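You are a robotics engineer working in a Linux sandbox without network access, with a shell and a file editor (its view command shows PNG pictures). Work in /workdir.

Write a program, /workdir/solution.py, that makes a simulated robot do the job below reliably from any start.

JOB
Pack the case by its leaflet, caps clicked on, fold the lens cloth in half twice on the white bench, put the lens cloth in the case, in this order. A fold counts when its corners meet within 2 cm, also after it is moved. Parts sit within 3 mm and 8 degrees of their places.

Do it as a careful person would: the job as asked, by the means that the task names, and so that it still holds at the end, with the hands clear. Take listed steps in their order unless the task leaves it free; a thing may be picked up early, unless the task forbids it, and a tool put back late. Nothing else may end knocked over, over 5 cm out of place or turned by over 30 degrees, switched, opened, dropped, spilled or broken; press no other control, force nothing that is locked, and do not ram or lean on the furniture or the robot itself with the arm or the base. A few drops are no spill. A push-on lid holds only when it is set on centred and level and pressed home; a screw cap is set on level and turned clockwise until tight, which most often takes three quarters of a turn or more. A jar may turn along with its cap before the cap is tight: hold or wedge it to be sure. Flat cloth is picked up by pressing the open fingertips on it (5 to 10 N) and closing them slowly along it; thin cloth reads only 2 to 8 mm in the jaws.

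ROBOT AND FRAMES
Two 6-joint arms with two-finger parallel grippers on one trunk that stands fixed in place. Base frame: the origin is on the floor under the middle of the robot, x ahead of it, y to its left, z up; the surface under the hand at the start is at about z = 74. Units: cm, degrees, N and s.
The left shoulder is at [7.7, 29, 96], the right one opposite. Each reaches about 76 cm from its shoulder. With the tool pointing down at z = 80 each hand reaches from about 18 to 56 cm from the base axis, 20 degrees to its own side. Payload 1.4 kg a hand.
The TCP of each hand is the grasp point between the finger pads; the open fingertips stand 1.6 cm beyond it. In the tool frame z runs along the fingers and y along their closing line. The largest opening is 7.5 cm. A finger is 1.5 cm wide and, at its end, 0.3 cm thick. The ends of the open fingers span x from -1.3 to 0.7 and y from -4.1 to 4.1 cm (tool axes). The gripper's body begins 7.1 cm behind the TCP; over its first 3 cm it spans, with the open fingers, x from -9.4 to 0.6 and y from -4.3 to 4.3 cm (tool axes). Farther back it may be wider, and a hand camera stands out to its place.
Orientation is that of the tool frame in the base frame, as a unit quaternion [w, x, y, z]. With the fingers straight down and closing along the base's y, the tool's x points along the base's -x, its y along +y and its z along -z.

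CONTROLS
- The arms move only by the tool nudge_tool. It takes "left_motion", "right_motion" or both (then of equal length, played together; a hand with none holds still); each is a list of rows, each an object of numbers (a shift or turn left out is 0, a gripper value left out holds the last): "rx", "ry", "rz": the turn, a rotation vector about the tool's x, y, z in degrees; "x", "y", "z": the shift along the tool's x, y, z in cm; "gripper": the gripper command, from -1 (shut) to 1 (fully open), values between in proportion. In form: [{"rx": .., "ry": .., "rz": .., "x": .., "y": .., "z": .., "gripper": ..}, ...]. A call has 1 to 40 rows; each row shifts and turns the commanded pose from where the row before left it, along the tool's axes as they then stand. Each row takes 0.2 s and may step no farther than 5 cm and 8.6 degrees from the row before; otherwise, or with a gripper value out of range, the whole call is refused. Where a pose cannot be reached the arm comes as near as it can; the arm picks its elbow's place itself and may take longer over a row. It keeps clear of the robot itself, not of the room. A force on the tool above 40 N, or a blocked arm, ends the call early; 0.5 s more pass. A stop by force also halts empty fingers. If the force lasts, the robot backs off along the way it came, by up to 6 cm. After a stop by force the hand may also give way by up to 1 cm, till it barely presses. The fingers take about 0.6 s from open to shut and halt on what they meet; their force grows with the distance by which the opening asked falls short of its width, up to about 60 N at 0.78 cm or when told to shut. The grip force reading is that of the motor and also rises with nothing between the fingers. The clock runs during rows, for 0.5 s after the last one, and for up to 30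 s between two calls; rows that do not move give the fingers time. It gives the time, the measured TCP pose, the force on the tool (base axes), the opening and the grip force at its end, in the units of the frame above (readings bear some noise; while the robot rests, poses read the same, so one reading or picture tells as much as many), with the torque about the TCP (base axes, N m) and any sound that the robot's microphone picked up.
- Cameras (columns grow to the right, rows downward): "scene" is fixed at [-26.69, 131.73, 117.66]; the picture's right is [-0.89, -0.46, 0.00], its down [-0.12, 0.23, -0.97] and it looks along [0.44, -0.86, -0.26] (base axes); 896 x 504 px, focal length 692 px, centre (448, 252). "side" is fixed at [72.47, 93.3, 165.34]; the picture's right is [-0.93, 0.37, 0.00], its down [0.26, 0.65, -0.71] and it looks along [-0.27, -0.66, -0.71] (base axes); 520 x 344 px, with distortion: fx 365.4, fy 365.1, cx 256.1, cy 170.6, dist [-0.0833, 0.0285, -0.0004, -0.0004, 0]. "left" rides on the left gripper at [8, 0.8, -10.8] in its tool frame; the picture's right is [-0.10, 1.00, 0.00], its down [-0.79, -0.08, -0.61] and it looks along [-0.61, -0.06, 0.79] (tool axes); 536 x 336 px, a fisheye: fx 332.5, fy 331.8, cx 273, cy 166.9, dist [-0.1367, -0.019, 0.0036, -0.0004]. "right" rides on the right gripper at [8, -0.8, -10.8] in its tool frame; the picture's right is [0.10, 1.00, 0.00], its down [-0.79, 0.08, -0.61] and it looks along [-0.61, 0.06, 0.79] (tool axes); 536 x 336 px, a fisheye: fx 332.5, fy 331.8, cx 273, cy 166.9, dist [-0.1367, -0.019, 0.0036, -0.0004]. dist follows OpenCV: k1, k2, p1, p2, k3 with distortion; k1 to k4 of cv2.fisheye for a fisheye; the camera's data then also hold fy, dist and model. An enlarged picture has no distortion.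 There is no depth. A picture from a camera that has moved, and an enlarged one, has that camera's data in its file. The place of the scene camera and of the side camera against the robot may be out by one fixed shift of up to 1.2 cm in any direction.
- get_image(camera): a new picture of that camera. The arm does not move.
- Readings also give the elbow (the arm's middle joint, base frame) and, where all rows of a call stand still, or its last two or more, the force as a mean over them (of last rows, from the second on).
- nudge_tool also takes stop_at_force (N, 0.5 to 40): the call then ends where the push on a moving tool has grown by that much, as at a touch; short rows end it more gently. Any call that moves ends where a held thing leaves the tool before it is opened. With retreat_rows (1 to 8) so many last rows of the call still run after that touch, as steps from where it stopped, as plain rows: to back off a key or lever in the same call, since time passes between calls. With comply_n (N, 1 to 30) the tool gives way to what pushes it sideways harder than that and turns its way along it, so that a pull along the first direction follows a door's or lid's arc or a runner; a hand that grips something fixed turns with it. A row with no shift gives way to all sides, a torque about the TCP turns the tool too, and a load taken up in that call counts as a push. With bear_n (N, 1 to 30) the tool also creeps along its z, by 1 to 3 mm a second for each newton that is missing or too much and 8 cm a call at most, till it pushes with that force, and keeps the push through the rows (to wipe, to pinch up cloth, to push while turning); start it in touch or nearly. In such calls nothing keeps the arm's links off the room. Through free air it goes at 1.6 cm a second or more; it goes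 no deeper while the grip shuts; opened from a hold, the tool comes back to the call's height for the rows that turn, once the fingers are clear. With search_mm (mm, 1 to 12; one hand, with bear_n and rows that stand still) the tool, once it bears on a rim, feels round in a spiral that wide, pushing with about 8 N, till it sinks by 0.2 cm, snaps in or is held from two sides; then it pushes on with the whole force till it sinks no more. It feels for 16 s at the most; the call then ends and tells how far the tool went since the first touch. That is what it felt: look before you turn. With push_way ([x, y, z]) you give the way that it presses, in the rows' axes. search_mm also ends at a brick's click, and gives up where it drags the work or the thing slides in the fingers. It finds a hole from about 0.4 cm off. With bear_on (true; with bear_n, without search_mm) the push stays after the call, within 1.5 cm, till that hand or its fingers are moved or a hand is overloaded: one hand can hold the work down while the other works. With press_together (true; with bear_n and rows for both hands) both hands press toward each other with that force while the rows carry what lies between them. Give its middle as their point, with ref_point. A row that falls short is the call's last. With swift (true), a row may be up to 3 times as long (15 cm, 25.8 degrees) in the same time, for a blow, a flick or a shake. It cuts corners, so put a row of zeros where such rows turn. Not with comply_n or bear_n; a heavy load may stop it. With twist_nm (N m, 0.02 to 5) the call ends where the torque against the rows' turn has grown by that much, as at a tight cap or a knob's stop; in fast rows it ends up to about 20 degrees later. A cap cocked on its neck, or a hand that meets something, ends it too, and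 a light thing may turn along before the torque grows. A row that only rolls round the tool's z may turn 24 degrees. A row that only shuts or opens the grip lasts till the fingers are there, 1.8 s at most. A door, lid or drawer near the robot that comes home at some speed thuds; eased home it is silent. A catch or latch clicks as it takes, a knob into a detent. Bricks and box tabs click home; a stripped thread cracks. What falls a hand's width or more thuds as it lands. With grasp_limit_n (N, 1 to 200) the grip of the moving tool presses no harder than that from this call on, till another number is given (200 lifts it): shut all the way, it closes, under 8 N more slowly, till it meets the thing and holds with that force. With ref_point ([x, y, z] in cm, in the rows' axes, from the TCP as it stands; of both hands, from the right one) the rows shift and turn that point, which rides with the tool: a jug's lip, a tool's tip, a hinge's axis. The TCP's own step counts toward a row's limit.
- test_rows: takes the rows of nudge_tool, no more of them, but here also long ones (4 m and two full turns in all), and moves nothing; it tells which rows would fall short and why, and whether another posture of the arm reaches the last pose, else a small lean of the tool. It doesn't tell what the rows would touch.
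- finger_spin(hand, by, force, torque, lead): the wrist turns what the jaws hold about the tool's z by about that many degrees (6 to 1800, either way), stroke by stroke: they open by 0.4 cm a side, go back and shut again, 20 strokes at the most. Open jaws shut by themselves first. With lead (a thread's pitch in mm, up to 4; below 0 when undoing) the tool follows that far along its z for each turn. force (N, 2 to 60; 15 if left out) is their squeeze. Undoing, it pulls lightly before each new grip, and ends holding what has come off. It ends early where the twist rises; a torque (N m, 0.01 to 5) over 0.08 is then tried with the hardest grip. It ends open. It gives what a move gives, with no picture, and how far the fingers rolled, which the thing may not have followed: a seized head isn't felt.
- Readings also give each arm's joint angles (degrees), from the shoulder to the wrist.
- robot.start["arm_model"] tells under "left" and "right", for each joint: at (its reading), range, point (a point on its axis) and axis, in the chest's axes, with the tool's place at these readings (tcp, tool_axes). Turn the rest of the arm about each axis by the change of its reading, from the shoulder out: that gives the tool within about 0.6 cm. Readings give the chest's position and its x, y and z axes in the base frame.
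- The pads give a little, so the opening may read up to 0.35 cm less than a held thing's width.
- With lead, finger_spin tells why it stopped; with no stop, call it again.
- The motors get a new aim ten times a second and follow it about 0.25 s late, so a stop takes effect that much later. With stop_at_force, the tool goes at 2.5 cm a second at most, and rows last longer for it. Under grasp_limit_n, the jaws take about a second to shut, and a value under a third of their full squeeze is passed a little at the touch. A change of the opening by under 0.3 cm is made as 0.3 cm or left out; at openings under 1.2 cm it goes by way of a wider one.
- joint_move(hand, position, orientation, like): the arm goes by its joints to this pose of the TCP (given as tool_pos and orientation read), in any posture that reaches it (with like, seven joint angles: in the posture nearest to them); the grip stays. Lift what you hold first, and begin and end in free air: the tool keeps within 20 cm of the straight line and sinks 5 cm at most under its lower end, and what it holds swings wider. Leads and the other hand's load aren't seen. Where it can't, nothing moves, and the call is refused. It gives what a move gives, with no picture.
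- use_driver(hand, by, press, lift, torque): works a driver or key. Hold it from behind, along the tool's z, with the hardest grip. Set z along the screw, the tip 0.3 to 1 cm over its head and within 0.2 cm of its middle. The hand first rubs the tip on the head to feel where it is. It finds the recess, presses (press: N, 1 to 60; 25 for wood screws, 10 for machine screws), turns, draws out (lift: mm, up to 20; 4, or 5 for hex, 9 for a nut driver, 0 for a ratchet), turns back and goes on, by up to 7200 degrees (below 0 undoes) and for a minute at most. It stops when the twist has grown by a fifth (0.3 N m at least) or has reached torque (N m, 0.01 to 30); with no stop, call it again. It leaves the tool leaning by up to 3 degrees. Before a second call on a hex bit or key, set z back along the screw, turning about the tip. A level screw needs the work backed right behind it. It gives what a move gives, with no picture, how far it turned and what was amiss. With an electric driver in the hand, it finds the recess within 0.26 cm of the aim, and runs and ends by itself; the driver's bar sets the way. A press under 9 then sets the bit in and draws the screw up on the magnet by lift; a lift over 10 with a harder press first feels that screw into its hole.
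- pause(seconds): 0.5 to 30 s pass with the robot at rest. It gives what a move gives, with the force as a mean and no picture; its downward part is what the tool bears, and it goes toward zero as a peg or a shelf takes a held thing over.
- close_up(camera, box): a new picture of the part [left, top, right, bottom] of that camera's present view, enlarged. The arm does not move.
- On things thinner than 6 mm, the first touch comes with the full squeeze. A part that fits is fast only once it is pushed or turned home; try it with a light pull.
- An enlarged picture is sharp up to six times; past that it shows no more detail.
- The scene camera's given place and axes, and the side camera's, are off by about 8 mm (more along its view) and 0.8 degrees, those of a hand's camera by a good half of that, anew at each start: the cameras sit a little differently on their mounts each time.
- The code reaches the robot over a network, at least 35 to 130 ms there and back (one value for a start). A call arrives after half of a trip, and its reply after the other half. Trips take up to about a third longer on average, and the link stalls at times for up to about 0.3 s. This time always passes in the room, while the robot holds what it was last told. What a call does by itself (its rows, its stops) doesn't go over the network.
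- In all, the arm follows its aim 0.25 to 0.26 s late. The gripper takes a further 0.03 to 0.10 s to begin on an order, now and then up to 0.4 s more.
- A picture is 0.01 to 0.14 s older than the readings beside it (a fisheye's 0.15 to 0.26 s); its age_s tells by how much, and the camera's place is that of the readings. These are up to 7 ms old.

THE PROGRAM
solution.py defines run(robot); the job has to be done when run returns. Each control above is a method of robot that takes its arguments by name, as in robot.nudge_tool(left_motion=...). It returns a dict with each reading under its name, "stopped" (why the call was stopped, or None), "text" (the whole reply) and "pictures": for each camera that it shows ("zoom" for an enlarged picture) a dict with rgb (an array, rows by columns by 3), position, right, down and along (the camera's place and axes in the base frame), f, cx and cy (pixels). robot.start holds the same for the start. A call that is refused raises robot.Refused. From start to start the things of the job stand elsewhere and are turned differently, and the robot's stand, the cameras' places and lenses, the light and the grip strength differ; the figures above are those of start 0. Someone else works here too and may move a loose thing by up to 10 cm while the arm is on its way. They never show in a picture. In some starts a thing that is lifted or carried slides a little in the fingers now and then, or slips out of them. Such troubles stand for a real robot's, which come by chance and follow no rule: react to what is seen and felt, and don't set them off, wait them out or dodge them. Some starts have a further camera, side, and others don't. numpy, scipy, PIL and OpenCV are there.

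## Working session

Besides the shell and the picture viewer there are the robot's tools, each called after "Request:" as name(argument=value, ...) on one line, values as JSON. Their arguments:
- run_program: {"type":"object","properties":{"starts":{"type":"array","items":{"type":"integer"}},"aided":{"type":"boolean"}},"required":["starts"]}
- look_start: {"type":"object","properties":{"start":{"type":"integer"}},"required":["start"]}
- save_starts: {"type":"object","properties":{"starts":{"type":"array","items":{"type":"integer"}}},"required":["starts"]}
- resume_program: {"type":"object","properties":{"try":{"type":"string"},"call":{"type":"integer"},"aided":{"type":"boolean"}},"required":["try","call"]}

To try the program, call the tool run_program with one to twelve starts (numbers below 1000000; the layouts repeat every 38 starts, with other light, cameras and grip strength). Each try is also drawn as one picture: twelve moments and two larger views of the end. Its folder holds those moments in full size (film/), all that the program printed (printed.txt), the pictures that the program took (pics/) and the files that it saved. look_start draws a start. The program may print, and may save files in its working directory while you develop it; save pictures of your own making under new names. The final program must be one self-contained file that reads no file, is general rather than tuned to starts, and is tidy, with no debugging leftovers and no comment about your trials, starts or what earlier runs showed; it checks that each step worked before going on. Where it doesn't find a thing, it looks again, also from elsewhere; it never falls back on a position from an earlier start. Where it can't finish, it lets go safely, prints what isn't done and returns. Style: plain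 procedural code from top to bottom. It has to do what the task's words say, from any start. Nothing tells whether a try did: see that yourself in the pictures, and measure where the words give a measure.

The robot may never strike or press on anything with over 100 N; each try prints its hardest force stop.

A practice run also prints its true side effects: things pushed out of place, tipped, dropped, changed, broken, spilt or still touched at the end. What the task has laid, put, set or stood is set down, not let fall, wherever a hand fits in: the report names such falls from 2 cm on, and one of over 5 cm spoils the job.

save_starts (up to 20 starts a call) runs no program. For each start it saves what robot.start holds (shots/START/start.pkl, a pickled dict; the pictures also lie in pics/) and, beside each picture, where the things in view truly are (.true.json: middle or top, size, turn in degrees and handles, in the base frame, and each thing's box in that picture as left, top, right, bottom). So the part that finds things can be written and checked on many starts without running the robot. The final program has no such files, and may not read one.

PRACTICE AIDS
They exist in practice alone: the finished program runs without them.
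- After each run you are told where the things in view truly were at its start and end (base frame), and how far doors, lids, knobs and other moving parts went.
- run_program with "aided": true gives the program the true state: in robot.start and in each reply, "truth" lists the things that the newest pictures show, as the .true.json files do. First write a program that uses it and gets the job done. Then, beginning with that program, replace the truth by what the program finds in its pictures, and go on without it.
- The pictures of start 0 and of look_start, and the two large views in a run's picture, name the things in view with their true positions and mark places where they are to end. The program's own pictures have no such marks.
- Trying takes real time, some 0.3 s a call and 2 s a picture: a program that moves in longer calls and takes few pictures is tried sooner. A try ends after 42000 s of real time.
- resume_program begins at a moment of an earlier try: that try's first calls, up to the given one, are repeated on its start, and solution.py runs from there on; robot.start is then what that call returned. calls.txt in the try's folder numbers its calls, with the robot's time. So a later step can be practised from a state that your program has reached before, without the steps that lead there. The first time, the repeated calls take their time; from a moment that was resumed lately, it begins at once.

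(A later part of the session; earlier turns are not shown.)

```bash
cd /workdir/dev; ls; wc -l p?.py; cat b.sh; cat fin.py; cat z2.py z6.py z4.py
```

```text
b.sh
b2.py
bak1
bay.py
bc.py
bc2.py
c0.py
cal.pkl
cl.py
cn.py
cr.py
cx.py
dbg.py
e.py
e1.py
e2.py
e3.py
e4.py
e5.py
ed.py
f1.py
fin.py
fl.py
fs.py
g1.py
g2.py
gp.py
k1.py
last.sh
lay.py
lib0.py
log.txt
lv.py
ly.py
ly2.py
mk.sh
mock.py
mont.py
off.py
old1
p1.py
p2.py
p3.py
p4.py
p5.py
p6.py
p7.py
p7_v4.py
p7_v5.py
p7_v6.py
p8.py
p8_old.py
p8_sfold.py
p8_v10.py
p8_v11.py
p8_v2.py
p8_v3.py
p8_v4.py
p8_v5.py
p8_v6.py
p8_v7.py
p8_v8.py
p8_v9.py
p9.py
pa.py
pf.py
pg.py
ph.py
pv.py
queue.txt
r1.py
r2.py
rt.py
rx.py
sc.py
sg.py
sh.py
sight.pkl
sight2.pkl
sq
stg.py
stops.py
summ.py
sv.py
sw.py
sw2.py
t1.py
t10.py
t11.py
t12.py
t13.py
t14.py
t15.py
t16.py
t17.py
t18.py
t19.py
t2.py
t20.py
t21.py
t22.py
t23.py
t24.py
t25.py
t26.py
t27.py
t28.py
t29.py
t3.py
t30.py
t31.py
t32.py
t33.py
t34.py
t35.py
t36.py
t4.py
t40.py
t41.py
t42.py
t5.py
t50.py
t51.py
t52.py
t53.py
t6.py
t60.py
t61.py
t62.py
t63.py
t64.py
t7.py
t70.py
t71.py
t72.py
t73.py
t74.py
t75.py
t76.py
t8.py
t80.py
t81.py
t82.py
t83.py
t9.py
t90.py
t91.py
t92.py
tr.py
tv.py
un.py
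v1.py
v2.py
v3.py
va2.py
var.py
vis0.py
vw.py
x1.py
x10.py
x11.py
x12.py
x13.py
x14.py
x15.py
x16.py
x17.py
x18.py
x19.py
x2.py
x20.py
x21.py
x22.py
x23.py
x24.py
x25.py
x26.py
x27.py
x28.py
x29.py
x3.py
x30.py
x31.py
x32.py
x4.py
x40.py
x41.py
x5.py
x50.py
x51.py
x52.py
x6.py
x60.py
x7.py
x8.py
x9.py
y0.py
y1.py
y2.py
y3.py
y4.py
z1.py
z2.py
z3.py
z4.py
z5.py
z6.py
zs
zv.py
   207 p1.py
   253 p2.py
   282 p3.py
   313 p4.py
    87 p5.py
   352 p6.py
   117 p7.py
   510 p8.py
    66 p9.py
    17 pa.py
    13 pf.py
    16 pg.py
    13 ph.py
    16 pv.py
  2262 total
#!/bin/bash
cd /workdir/dev; ./mk.sh p1.py p2.py p3.py p4.py p5.py p6.py p7.py p8.py p9.py dbg.py cx.py rx.py y0.py y4.py z1.py "$@"
"""builds the final solution.py"""
import re,py_compile
t=''.join(open(f'/workdir/dev/p{i}.py').read().strip('\n')+'\n\n\n' for i in range(1,10)).rstrip('\n')+'\n'
t=''.join(l for l in t.splitlines(True) if not re.search(r'\bnote\(',l))
open('/workdir/solution.py','w').write(t);py_compile.compile('/workdir/solution.py',doraise=True)
print(t.count('\n'),'lines; longest',max(map(len,t.split('\n'))))

_run=run
def run(robot):
    try: _run(robot)
    except Exception: log(traceback.format_exc());print('CRASH',traceback.format_exc()[-200:])
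    log('END',len(CALLS),W['reply']['time_s'],round(time.time()-T0))
    if 'truth' in robot.start and not MOCK: verdict();st('end')
    dump()

def pack_case(): pass
def verdict(): pass
def stow(*a): pass
SINGLE=0
_fs=fold_second
def fold_second(piece):
    out=_fs(piece);FR['pics']=('rel2','end2')
    call('pause',seconds=15);note('waited2')
    c=tc();T=tool_now('left');ax=direction(piece[1]+np.array([-90,0]))
    down=shift(*1.5*ax[0],BENCH-fingertips('left')[2])@T
    land('left',down,.9,10);note('on2');call('pause',seconds=20);note('on2');press('left',TIP,0);lift(['left'],7);note('end2')
    return out
_ff=fold_first
def fold_first(piece):
    if not SINGLE: return _ff(piece)
    middle,line,width,length=piece;ax=direction(line+np.array([-90,0]));c=tc();FR.update(u=ax[0],o=middle)
    W['floor']=floor_map(.8);hand='left'
    place=spots(piece,-1,1)+[GAPE/2-.9,-1.1]@ax
    down=leaning(np.r_[place,BENCH],line+180,upright_lean(hand,place,line+180,(0,np.inf)))[0]
    corner=spots(piece,-1,1);seen=see_corner(view_from_above(hand,down,[corner]),corner,line+45)
    down=shift(*(0*corner if seen is None else seen-corner))@down
    scoop({hand:down},ax[0]);note('shut2');T=tool_now(hand)
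    glide(hand,shift(*3*ax[0],5)@T,1);glide(hand,shift(*9*ax[0],4)@T,1);call('pause',seconds=25);glide(hand,shift(*11*ax[0],.8)@T,1);note('laid2')
    glide(hand,shift(*15.4*ax[0],.6)@T,.4,3.4);note('stroked2');lift([hand],7);note('rel2')
    raise ValueError('done')
_run4=run
def run(robot):
    globals().update(VAR.get(START,{}))
    if START in VAR: print(VAR[START])
    _run4(robot)
A=dict(SHUT=.22);B=dict(GAPE=7.2,HEM=np.array((4.9,.6)),STROKE=6.1);C=dict(SINGLE=1)
VAR={2063:A,2056:A,2082:A,2101:B,2094:B,2120:B,2139:C,2132:C}

def pack_case(): pass
def verdict(): pass
def stow(*a): pass
_run4=run
def run(robot):
    globals().update(VAR.get(START,{}))
    if START in VAR: print(VAR[START])
    try: _run4(robot)
    except Exception: log(traceback.format_exc());print('CRASH',traceback.format_exc()[-200:])
    dump()
VAR={}
def tipstate(tag,way,stays):
    r=tc();c=np.zeros((4,3)) if r is None else np.c_[(r[:,:2]-FR['o'])@np.c_[FR['u'],[-FR['u'][1],FR['u'][0]]],r[:,2]-74]
    log('  ',tag,*['| %.2f %.1f %.1f'%(fingertips(h)@way+opening(h)/2-stays[h],np.degrees(tool_now(h)[2,1]*np.sign(tool_now(h)[:3,1]@way)),opening(h)) for h in SIDE],c[:,0].round(1),c[1:3,2].round(1))
```

```bash
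cd /workdir/dev; cat p1.py p3.py
```

```text
"""Packs the lens care kit by its leaflet, folds the lens cloth twice and lays it in the case.

Lengths are in cm and angles in degrees. Poses are 4 x 4 matrices in the base frame.
"""
import contextlib
import functools

import cv2
import numpy as np
from scipy.spatial import ConvexHull
from scipy.spatial.transform import Rotation

BENCH = 74.0
SIDE, OTHER = {'left': 1.0, 'right': -1.0}, {'left': 'right', 'right': 'left'}
LIMITS = np.array([[-148, 173], [-88, 118], [2, 175], [-88, 88], [2, 178], [-118, 118]], float)
UPPER_ARM, FOREARM, ELBOW_BEND = 26.4, np.hypot(24.5, 6.0), np.arctan2(24.5, 6.0)
FULL_OPEN = 7.5

# Colours are relative to the white of the bench.
COLOUR = {
    'blue': (.23, .39, .63), 'foam': (.3, .3, .33), 'black': (.27, .27, .28), 'glass': (.53, .53, .56),
    'silver': (1.08, 1.08, 1.09), 'pink': (1.11, .96, .95), 'tan': (.7, .53, .36), 'bristle': (.33, .3, .28),
    'red': (.8, .25, .23), 'mint': (.7, .88, .75), 'white': (1.15, 1.15, 1.14), 'teal': (.34, .72, .82),
    'green': (.32, .66, .41), 'yellow': (1.02, .84, .2), 'cloth': (1.05, .92, .48)}

# Outline of each round part from its foot up: (height, radius, colour of the band that ends here).
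PROFILE = {
    'loupe': [(0, 2.1, ''), (1.42, 2.1, 'black'), (1.42, 1.78, 'black'), (3.59, 1.78, 'black'), (3.59, 1.28, 'black'),
              (3.2, 1.28, 'black'), (3.2, 0, 'glass')],
    'tin': [(0, 2.21, ''), (.09, 2.3, 'silver'), (2.37, 2.3, 'silver'), (2.37, 2.04, 'silver'), (3.03, 2.04, 'silver'),
            (3.2, 1.81, 'silver'), (3.2, 0, 'pink')],
    'blower': [(0, 1.8, ''), (.1, 1.89, 'red'), (1.6, 1.89, 'red'), (2.6, 2.24, 'red'), (4.3, 2.24, 'red'),
               (6.2, .8, 'red'), (6.2, .57, 'red'), (9.2, .24, 'black'), (9.2, 0, 'black')],
    'brush': [(0, 1, ''), (.08, 1.07, 'tan'), (4.22, 1.07, 'tan'), (4.22, .94, 'tan'), (5.26, .94, 'silver'),
              (6.88, 1.16, 'bristle'), (7.58, .63, 'bristle'), (7.58, 0, 'bristle')],
    'cleaner': [(0, 1.64, ''), (.06, 1.7, 'teal'), (1.82, 1.7, 'teal'), (4.82, 1.7, 'white'), (5.84, 1.7, 'teal'),
                (6.04, 1.49, 'teal'), (6.04, 1.09, 'teal'), (7.04, 1.09, 'white'), (7.04, .6, 'white'),
                (8.15, .6, 'white'), (8.15, 0, 'white')],
    'swab tube': [(0, 1.28, ''), (5.92, 1.28, 'mint'), (5.92, 1.05, 'mint'), (6.67, 1.05, 'mint'), (6.86, .78, 'mint'),
                  (6.86, 0, 'white')],
    'tin cap': [(0, 2.31, ''), (.09, 2.4, 'yellow'), (1.05, 2.4, 'yellow'), (1.14, 2.31, 'yellow'), (1.14, 0, 'yellow')],
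    'swab cap': [(0, 1.33, ''), (.06, 1.39, 'green'), (1.24, 1.39, 'green'), (1.34, 1.29, 'green'), (1.34, 0, 'green')],
    'cleaner cap': [(0, 1.35, ''), (.1, 1.45, 'white'), (2.46, 1.45, 'white'), (2.54, 1.37, 'white'), (2.54, 0, 'white')]}
SHAPE = {name: np.array([p[:2] for p in outline], float) for name, outline in PROFILE.items()}

# The case, in its own frame: the origin is under its middle and the pockets lie toward +y.
CASE_HALF, CASE_RIM, DIVIDER, FOAM_TOP, CASE_FLOOR = np.array([9.7, 16.1]), 2.22, 2.42, 1.76, .42
FOAM_MIDDLE, FOAM_HALF = np.array([0, 9.49]), np.array([9.34, 6.24])
BAY_MIDDLE, BAY_HALF = np.array([0, -6.4]), np.array([9.3, 9.3])
POCKET = {'loupe': (-6.2, 6.4, 2.15), 'tin': (-6.2, 12.6, 2.35), 'blower': (0, 6.4, 1.95),
          'brush': (0, 12.6, 1.15), 'cleaner': (6.2, 6.4, 1.76), 'swab tube': (6.2, 12.6, 1.35)}

W = {}      # the robot, its latest readings and all that is known about the scene


class Trouble(Exception):
    """A step could not be done."""


# ---------------------------------------------------------------- geometry and arm model

def rot(v):
    return cv2.Rodrigues(np.radians(np.asarray(v, float)))[0]


def pose(R, p):
    T = np.eye(4)
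    T[:3, :3], T[:3, 3] = R, p
    return T


def shift(x=0.0, y=0.0, z=0.0):
    return pose(np.eye(3), [x, y, z])


def twist(v):
    """The pose of a six-vector: shift, then rotation vector."""
    return pose(rot(v[3:]), v[:3])


def inv(T):
    return pose(T[:3, :3].T, -T[:3, :3].T @ T[:3, 3])


def between(A, B):
    """The six-vector that leads from pose A to pose B, in A's axes."""
    D = inv(A) @ B
    return np.r_[D[:3, 3], Rotation.from_matrix(D[:3, :3]).as_rotvec(degrees=True)]


def apply(T, points):
    return np.asarray(points, float) @ T[:3, :3].T + T[:3, 3]


def norm(v):
    return np.linalg.norm(v, axis=-1)


def unit(v):
    return v / (norm(v)[..., None] + 1e-12)


def direction(angle):
    return np.stack([np.cos(np.radians(angle)), np.sin(np.radians(angle))], -1)


def bearing(v):
    return np.degrees(np.arctan2(v[1], v[0]))


def tool(p, yaw=0.0, pitch=0.0):
    """Fingers down at p, leaning forward by pitch and turned about the vertical by yaw."""
    return pose(rot([0, 0, yaw]) @ rot([0, 180 - pitch, 0]), p)


def chain(hand, q):
    """The tool's pose, and a point and the direction of each joint axis, at joint angles q."""
    s = SIDE[hand]
    points = np.array([[6, 30 * s, 92], [8, 30 * s, 96], [8, 30 * s, 122.4], [32.5, 30 * s, 128.4],
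                       [39.9, 30 * s, 128.4], [43.4, 30 * s, 128.4]])
    axes = np.array([[0, 0, -s], [0, 1, 0], [0, 1, 0], [0, 1, 0], [0, 0, s], [-s, 0, 0]])
    T, moved_points, moved_axes = np.eye(4), [], []
    for p, a, angle in zip(points, axes, q - np.array([0, 0, 90, 0, 90, 0])):
        moved_points.append(apply(T, p))
        moved_axes.append(T[:3, :3] @ a)
        R = rot(a * angle)
        T = T @ pose(R, p - R @ p)
    return T @ tool([56.53, 30 * s, 124.0], 0, 90), np.array(moved_points), np.array(moved_axes)


def forward(hand, q):
    return chain(hand, q)[0]


def joints_for(hand, T):
    """Joint angles for one pose or an array of poses; the elbow is past straight where the arm is too short."""
    s = SIDE[hand]
    x, z, p = T[..., :3, 0], T[..., :3, 2], T[..., :3, 3]
    wrist = p - 16.63 * z - 4.4 * x - [6, 30 * s, 96]
    azimuth = np.arctan2(wrist[..., 1], wrist[..., 0])
    c, n = np.cos(azimuth), np.sin(azimuth)
    z_out, z_side = z[..., 0] * c + z[..., 1] * n, z[..., 1] * c - z[..., 0] * n
    x_out, x_side = x[..., 0] * c + x[..., 1] * n, x[..., 1] * c - x[..., 0] * n
    dip = np.arctan2(-z[..., 2], z_out)
    dip = np.where(dip < -np.pi / 2, dip + 2 * np.pi, dip)
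    swing = np.arcsin(np.clip(z_side, -1, 1))
    r = np.hypot(wrist[..., 0], wrist[..., 1]) - 2 - 7.4 * np.cos(dip)
    h = wrist[..., 2] + 7.4 * np.sin(dip)
    k = (r * r + h * h - UPPER_ARM ** 2 - FOREARM ** 2) / (2 * UPPER_ARM * FOREARM)
    bend = np.arccos(np.clip(k, -1, 1))
    shoulder = np.arctan2(r, h) - np.arctan2(FOREARM * np.sin(bend), UPPER_ARM + FOREARM * np.cos(bend))
    elbow = bend - ELBOW_BEND
    roll = np.arctan2(np.cos(swing) * x_side - np.sin(swing) * (x_out * np.cos(dip) - x[..., 2] * np.sin(dip)),
                      -x_out * np.sin(dip) - x[..., 2] * np.cos(dip))
    return np.degrees(np.stack([-s * azimuth, shoulder, elbow + np.pi / 2 - 3 * np.maximum(k - 1, 0),
                                dip - shoulder - elbow, np.pi / 2 + s * swing, -s * roll], -1))


def joint_room(hand, T):
    """How many degrees the nearest joint stays from its limit or the elbow from straight."""
    q = np.array([joints_for(hand, T), joints_for(hand, shift(*-W['drift'][hand]) @ T) - W['offset'][hand]])
    return np.minimum(np.minimum(q - LIMITS[:, 0], LIMITS[:, 1] - q).min(-1), (q[..., 2] - 22) / 2).min(0)


def jacobian(hand, q, T):
    """Shift and turn of the frame T, in its own axes, for one degree of each joint."""
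    _, points, axes = chain(hand, q)
    return np.vstack([(np.radians(np.cross(axes, T[:3, 3] - points)) @ T[:3, :3]).T, (axes @ T[:3, :3]).T])


def read_pose(hand):
    return forward(hand, read_joints(hand))


def read_joints(hand):
    """The joints' readings, refined by the finer reading of the tool's place."""
    q = np.delete(W['reply'][hand + '_joint angles'], 2)
    here = forward(hand, q)[:3, 3]
    J = jacobian(hand, q, shift(*here))[:3]
    return q + J.T @ np.linalg.solve(J @ J.T + .03 * np.eye(3), W['reply'][hand + '_tool_pos'] - here)


def steering(hand, q):
    """Degrees of each joint for one cm of the tool along each base axis."""
    return np.linalg.inv(jacobian(hand, q, shift(*forward(hand, q)[:3, 3])))[:, :3]


def joint_error(hand, steer):
    """By how much the joints differ from their readings: fixed offsets, and a bounded drift of the tool."""
    drift = steer @ W['drift'][hand]
    return W['offset'][hand] + drift / max(1, abs(drift).max() / 10)


def tool_now(hand):
    """Where the tool really is, by the calibration."""
    q = read_joints(hand)
    return forward(hand, q + joint_error(hand, steering(hand, q)))


def height_of(name):
    return SHAPE[name][:, 0].max()


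def opening(hand):
    return W['reply'][hand + '_width']


# ---------------------------------------------------------------- moving the arms

SLACK = np.array([.15, .9, .3, .45, .45, .4])       # degrees by which each joint trails its command
STIFFNESS = np.array([1.4, 1.4, 1.4, .175, .175, .175])     # N m per degree


def call(tool_name, **arguments):
    try:
        W['reply'] = getattr(W['robot'], tool_name)(**arguments)
    except W['robot'].Refused as refusal:
        raise Trouble('the robot refused a move: %s' % refusal)
    W['heard'] += ' '.join(line for line in W['reply']['text'].split('\n') if line.startswith('heard'))
    return W['reply']


def path_to(A, B, step=3.0, turn=6.0, least=1):
    """Poses along the straight way from A to B, without A."""
    v = between(A, B)
    n = max(least, int(np.ceil(max(norm(v[:3]) / step, norm(v[3:]) / turn))))
    return [A @ twist(v * k / n) for k in range(1, n + 1)]


def paths_to(starts, ends, step=3.0, turn=6.0):
    """Straight ways for each hand in ends, all with the same number of poses."""
    n = max(len(path_to(starts[hand], T, step, turn)) for hand, T in ends.items())
    return {hand: path_to(starts[hand], T, step, turn, n) for hand, T in ends.items()}


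def send(angles, widths=None, **how):
    """Commands each hand through its list of joint angles; tells whether all rows ran."""
    poses, grips = {hand: [W['command'][hand]] for hand in angles}, []
    for i, row in enumerate(zip(*angles.values())):
        ways = paths_to({hand: way[-1] for hand, way in poses.items()},
                        {hand: forward(hand, q) for hand, q in zip(angles, row)}, 4.9, 8.4)
        for hand, way in ways.items():
            poses[hand] += way
        grips += [{} if widths is None else {'gripper': float(min(2 * widths[i] / FULL_OPEN - 1, 1))}] * len(way)
    for i in range(0, len(grips), 40):
        rows = {hand + '_motion': [dict(zip(('x', 'y', 'z', 'rx', 'ry', 'rz'), map(float, between(A, B))), **grip)
                                   for A, B, grip in zip(way[i:], way[i + 1:], grips[i:i + 40])]
                for hand, way in poses.items()}
        reply = call('nudge_tool', **rows, **how, grasp_limit_n=max(W['squeeze'][hand] for hand in angles))
        for hand, way in poses.items():
            W['command'][hand] = way[:i + 41][-1]
            if read_joints(hand)[2] < 16:       # an elbow that is past straight doesn't come back by itself
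                anchor(hand, W['command'][hand])
            elif reply['stopped'] or how or 'out of reach' in reply['text'] or hand in W['adrift']:
                anchor(hand, read_pose(hand))
        if reply['stopped']:
            return False
    return True


def learn_sag(hand, before):
    """Updates the middle of each joint's dead band from a move in free air that began at these angles."""
    q, sag = read_joints(hand), W['sag'][hand]
    lag = joints_for(hand, W['command'][hand]) - q
    found = np.where(abs(q - before) > .12, lag - SLACK * np.sign(q - before), np.clip(sag, lag - SLACK, lag + SLACK))
    W['sag'][hand] = np.clip(sag + .3 * (found - sag), -1.5, 1.5)


def motor_angles(hand, T):
    """What the joints read when the tool really is at the pose, or as near to it as they go."""
    low, high = LIMITS[:, 0] + [1, 1, 25, 1, 1, 1], LIMITS[:, 1] - 1
    q = real = np.clip(joints_for(hand, T), low, high)
    for _ in range(4):
        q = np.clip(real - joint_error(hand, steering(hand, q)), low, high)
    return q


def anchor(hand, command):
    """Commands a pose by the joints, after which the commanded pose is known exactly; if refused, it is adrift."""
    W['command'][hand] = command
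    W['adrift'].add(hand)
    with contextlib.suppress(Trouble):
        call('joint_move', hand=hand, position=command[:3, 3].tolist(), like=np.insert(joints_for(hand, command), 2, 0).tolist(),
             orientation=np.roll(Rotation.from_matrix(command[:3, :3]).as_quat(), 1).tolist())
        W['adrift'].remove(hand)


def follow(ways, width=None, **how):
    """Runs each hand along its list of poses, each joint's command leading by its dead band."""
    angles = {}
    for hand, poses in ways.items():
        q = np.array([read_joints(hand)] + [motor_angles(hand, T) for T in poses])
        angles[hand] = q[1:] + W['sag'][hand] + SLACK * np.tanh(np.diff(q, axis=0) / .05)
    return send(angles, None if width is None else np.broadcast_to(width, len(poses)), **how)


def glide(hand, T, step=3.0, width=None):
    return follow({hand: path_to(tool_now(hand), T, step, 2.5 * step)}, width)


def set_fingers(hand, widths):
    """Runs the fingers through the widths while the arm's command stays."""
    return send({hand: [joints_for(hand, W['command'][hand])] * len(widths)}, widths)


def miss_of(hand, goal, grip):
    """Shift and turn (base axes) still needed to bring the frame grip, which rides on the tool, to the goal."""
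    now = tool_now(hand) @ grip
    v = between(now, goal)
    return np.r_[now[:3, :3] @ v[:3], now[:3, :3] @ v[3:]]


def settle(hand, goal, grip=np.eye(4), within=(.1, .1, .2, 1.5, 1.5, 3), tries=8):
    """Brings the frame grip to the goal although the joints stick and slip, by moving few of them at a time."""
    extra = np.zeros(6)
    for _ in range(tries):
        miss = miss_of(hand, goal, grip) / within
        if max(norm(miss[:2]), *abs(miss[2:])) < 1:
            return True
        q = read_joints(hand)
        now = tool_now(hand)
        J = jacobian(hand, joints_for(hand, now), shift(*(now @ grip)[:3, 3])) / np.array(within)[:, None]
        options = []
        for subset in range(1, 64):
            moving = np.array([subset >> i & 1 for i in range(6)], bool)
            K = J * moving
            step = np.linalg.solve(K.T @ K + .05 * np.eye(6), K.T @ miss)
            step = np.sign(step) * np.maximum(abs(step), np.minimum(SLACK, .3))
            options.append((((miss - K @ step) ** 2).sum() + ((K * np.minimum(SLACK, .3) / 2) ** 2).sum(), step))
        step = min(options, key=lambda option: option[0])[1]
        if not send({hand: [q + step + W['sag'][hand] + np.sign(step) * (SLACK + extra)]}):
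            return False
        learn_sag(hand, q)
        stuck = (step != 0) & ((read_joints(hand) - q) * np.sign(step) < .12)
        extra = np.where(stuck, np.minimum(extra + .1, .6), 0)
    return False


# ---------------------------------------------------------------- keeping clear

def hand_points(width):
    """Points on the outside of the fingers, the palm, the wrist and the camera, in the tool frame."""
    points = []
    for z in (1.6, 1, .3, -.5, -1.5, -2.8, -4.2, -5.6, -7.1):
        front, thick = -.9 + .98 * (z - 1.6), .35 + .22 * (1.6 - z)
        points += [(x, s * (width / 2 + y), z) for x in np.linspace(front, .7, 2 + int((.7 - front) / 1.3))
                   for y in (0, thick) for s in (1, -1)]
    points += [(x, y, z) for x in np.linspace(-9.4, .7, 6) for y in np.linspace(-4.5, 4.5, 7) for z in (-7.1, -10.1)]
    points += [(-4.4 + r * np.cos(t), r * np.sin(t), z) for r, z in ((3.2, -13), (4.5, -16), (4.5, -20), (4.5, -24))
               for t in np.arange(12) * np.pi / 6]
    points += [(x, y, z) for x in (2.5, 4.5, 6.5, 8.3, 10.2) for y in (-2.3, -.8, .8, 2.3) for z in (-10.2, -13)]
    return np.array(points)


def part_points(name):
    return np.vstack([ring_points(0, 0, z, r, 1)[:, :3] for z, r in SHAPE[name] if r > 0])


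def obstacles(points, skip=()):
    """For each of the blocks and discs that the scene is made of: how far beside it the points lie, and its top."""
    def beside(xy, middle, half):
        return np.maximum(abs(xy[..., 0] - middle[0]) - half[0], abs(xy[..., 1] - middle[1]) - half[1])

    yield beside(points, (0, 0), (16, 45)), 85.5                        # the robot's own beam and shoulders
    yield np.hypot(points[..., 0] - 6.5, abs(points[..., 1]) - 30) - 5.5, 140.0
    for name, T in W['scene'].items():
        if name == 'case':
            local = apply(inv(T), points)
            edge = beside(local, (0, 0), CASE_HALF)
            yield edge, BENCH + FOAM_TOP
            yield abs(edge + .18) - .18, BENCH + CASE_RIM
            yield beside(local, (0, 3.08), (CASE_HALF[0], .18)), BENCH + DIVIDER
            for front, top in ((13, 4), (14.5, 8), (16, 13), (18, 28)):     # the leaflet leans back behind the case
                yield beside(local, (front + 20, 3), (20, 28)), BENCH + top
        elif name not in skip:
            outline = np.vstack([SHAPE[name], (SHAPE[name][1:] + SHAPE[name][:-1]) / 2])
            if T[2, 2] > .95:
                distance = norm(points[..., :2] - T[:2, 3])
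                for z, r in outline:
                    if ((outline >= (z, r)).all(1)).sum() == 1:
                        yield distance - r, T[2, 3] + z
            else:
                for z, r in outline:
                    middle = apply(T, [0, 0, z])
                    yield norm(points[..., :2] - middle[:2]) - r, middle[2] + r * norm(T[:2, 2])


def floor_under(points, margin, skip=()):
    """The height of the highest thing within the margin of each point, seen from above."""
    height = np.full(points.shape[:-1], BENCH)
    for distance, top in obstacles(points, skip):
        height[(distance < margin) & (height < top)] = top
    return height


def floor_map(margin, skip=()):
    return floor_under(grid_points(*[np.arange(-100, 100, .4)] * 2), margin, skip).reshape(500, 500)


def on_map(heights, points):
    return heights[tuple(np.clip(points[..., i] * 2.5 + 250.5, 0, 499).astype(int) for i in (0, 1))]


def crowding(clouds, skip=()):
    """For each cloud of points a cost that grows as it nears things; about 1 where it all but touches one."""
    cost = np.exp((BENCH - clouds[..., 2].min(-1)) / .3)
    for distance, top in obstacles(clouds, skip):
        cost += np.exp(np.minimum(-np.maximum(distance, clouds[..., 2] - top).min(-1) / .3, 9))
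    return cost


def placed_points(poses, points):
    return np.einsum('nij,kj->nki', poses[:, :3, :3], points) + poses[:, None, :3, 3]


def heading(T):
    """Yaw and pitch of a tool pose."""
    yaw = np.degrees(np.arctan2(-T[0, 1], T[1, 1]))
    along = rot([0, 0, -yaw]) @ T[:3, 2]
    return np.array([yaw, np.degrees(np.arctan2(along[0], -along[2]))])


def route(hand, A, B, width, load=()):
    """Poses from A to B along the lowest and shortest curve that clears everything, or None.

    load is a held thing's name and points on it, in the tool frame.
    """
    points = np.vstack([hand_points(width), *load[1:]])
    qa, qb = joints_for(hand, A), joints_for(hand, B)
    t = np.linspace(0, 1, 20 + int(max(norm(B[:2, 3] - A[:2, 3]), norm(qb - qa) / 4)))[:, None]
    poses = np.array([forward(hand, q) for q in qa + t * (qb - qa)])
    cloud = placed_points(poses, points) - poses[:, None, :3, 3]
    pulls = np.array([(0, 0)] + [(r * np.cos(a), r * np.sin(a)) for r in (10, 24) for a in np.arange(8) * np.pi / 4])
    ways = (A[:2, 3] + t * t * (3 - 2 * t) * (B[:2, 3] - A[:2, 3]) + 3 * t * (1 - t) ** 2 * pulls[:, None, None]
            + 3 * t * t * (1 - t) * pulls[:, None]).reshape(-1, len(t), 2)
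    run = np.cumsum(norm(np.diff(ways, axis=1, prepend=ways[:, :1])), 1)
    swept = ways[:, :, None] + cloud[..., :2]
    poses, options = np.tile(poses, (len(ways), 1, 1, 1)), []
    for margin, penalty in ((2.2, 0), (1.5, 2), (.9, 6), (.4, 12)):
        need = (on_map(floor_map(margin, load[:1]), swept) + margin - cloud[..., 2]).max(-1)
        need = np.maximum(need, min(A[2, 3], B[2, 3]))
        need[:, [0, -1]] = np.maximum(need[:, [0, -1]], [A[2, 3], B[2, 3]])
        heights = (need[:, None] - np.maximum(abs(run[..., None] - run[:, None]) - 1.2, 0)).max(-1)
        poses[..., :3, 3] = np.dstack([ways, heights])
        room = joint_room(hand, poses).min(1)
        cost = (penalty + .12 * run[:, -1] + heights.max(1) / 2 + heights.mean(1) / 2 + np.maximum(4 - room, 0) / 2
                + np.where(room > min(0, *joint_room(hand, np.array([A, B]))) - 4, 0, np.inf))
        options.append((cost.min(), poses[cost.argmin()].copy()))
        if cost.min() < heights.min() + 12:
            break
    cost, poses = min(options, key=lambda option: option[0])
    if np.isinf(cost):
        return None
    poses = np.array([A] + path_to(A, poses[0], .5) + list(poses) + path_to(poses[-1], B, .5))
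    rows = np.cumsum(np.maximum(norm(np.diff(poses[:, :3, 3], axis=0)) / (2 if load else 3),
                                abs(np.diff(joints_for(hand, poses), axis=0)).max(1) / 7))
    return list(poses[1:][np.diff(np.floor(rows), prepend=0) > 0]) + [B]


def travel(hand, T, width=None, load=()):
    poses = route(hand, tool_now(hand), T, max(opening(hand), width or 0), load)
    if poses is None:
        raise Trouble('there is no free way for the %s hand' % hand)
    if not follow({hand: poses}, width):
        raise Trouble('the %s hand met something on its way' % hand)


def back_off():
    """Lifts the empty hands that are low, after something has gone amiss."""
    for hand in SIDE:
        W['squeeze'][hand] = 200
        if tool_now(hand)[2, 3] < BENCH + 12:
            set_fingers(hand, [max(opening(hand), 4)] * 2)
            glide(hand, shift(z=6) @ tool_now(hand), 1)


def park(hand):
    """Takes the hand out of the way, to where its camera overlooks the case."""
    place = np.array([26, 44 * SIDE[hand], 103])
    target = apply(W['scene'].get('case', shift(55, -20)), [-3, 6, 0])
    travel(hand, tool(place, bearing(target - place), 25), FULL_OPEN)


def park_both():
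    park('left')
    park('right')
    W['active'] = None
```

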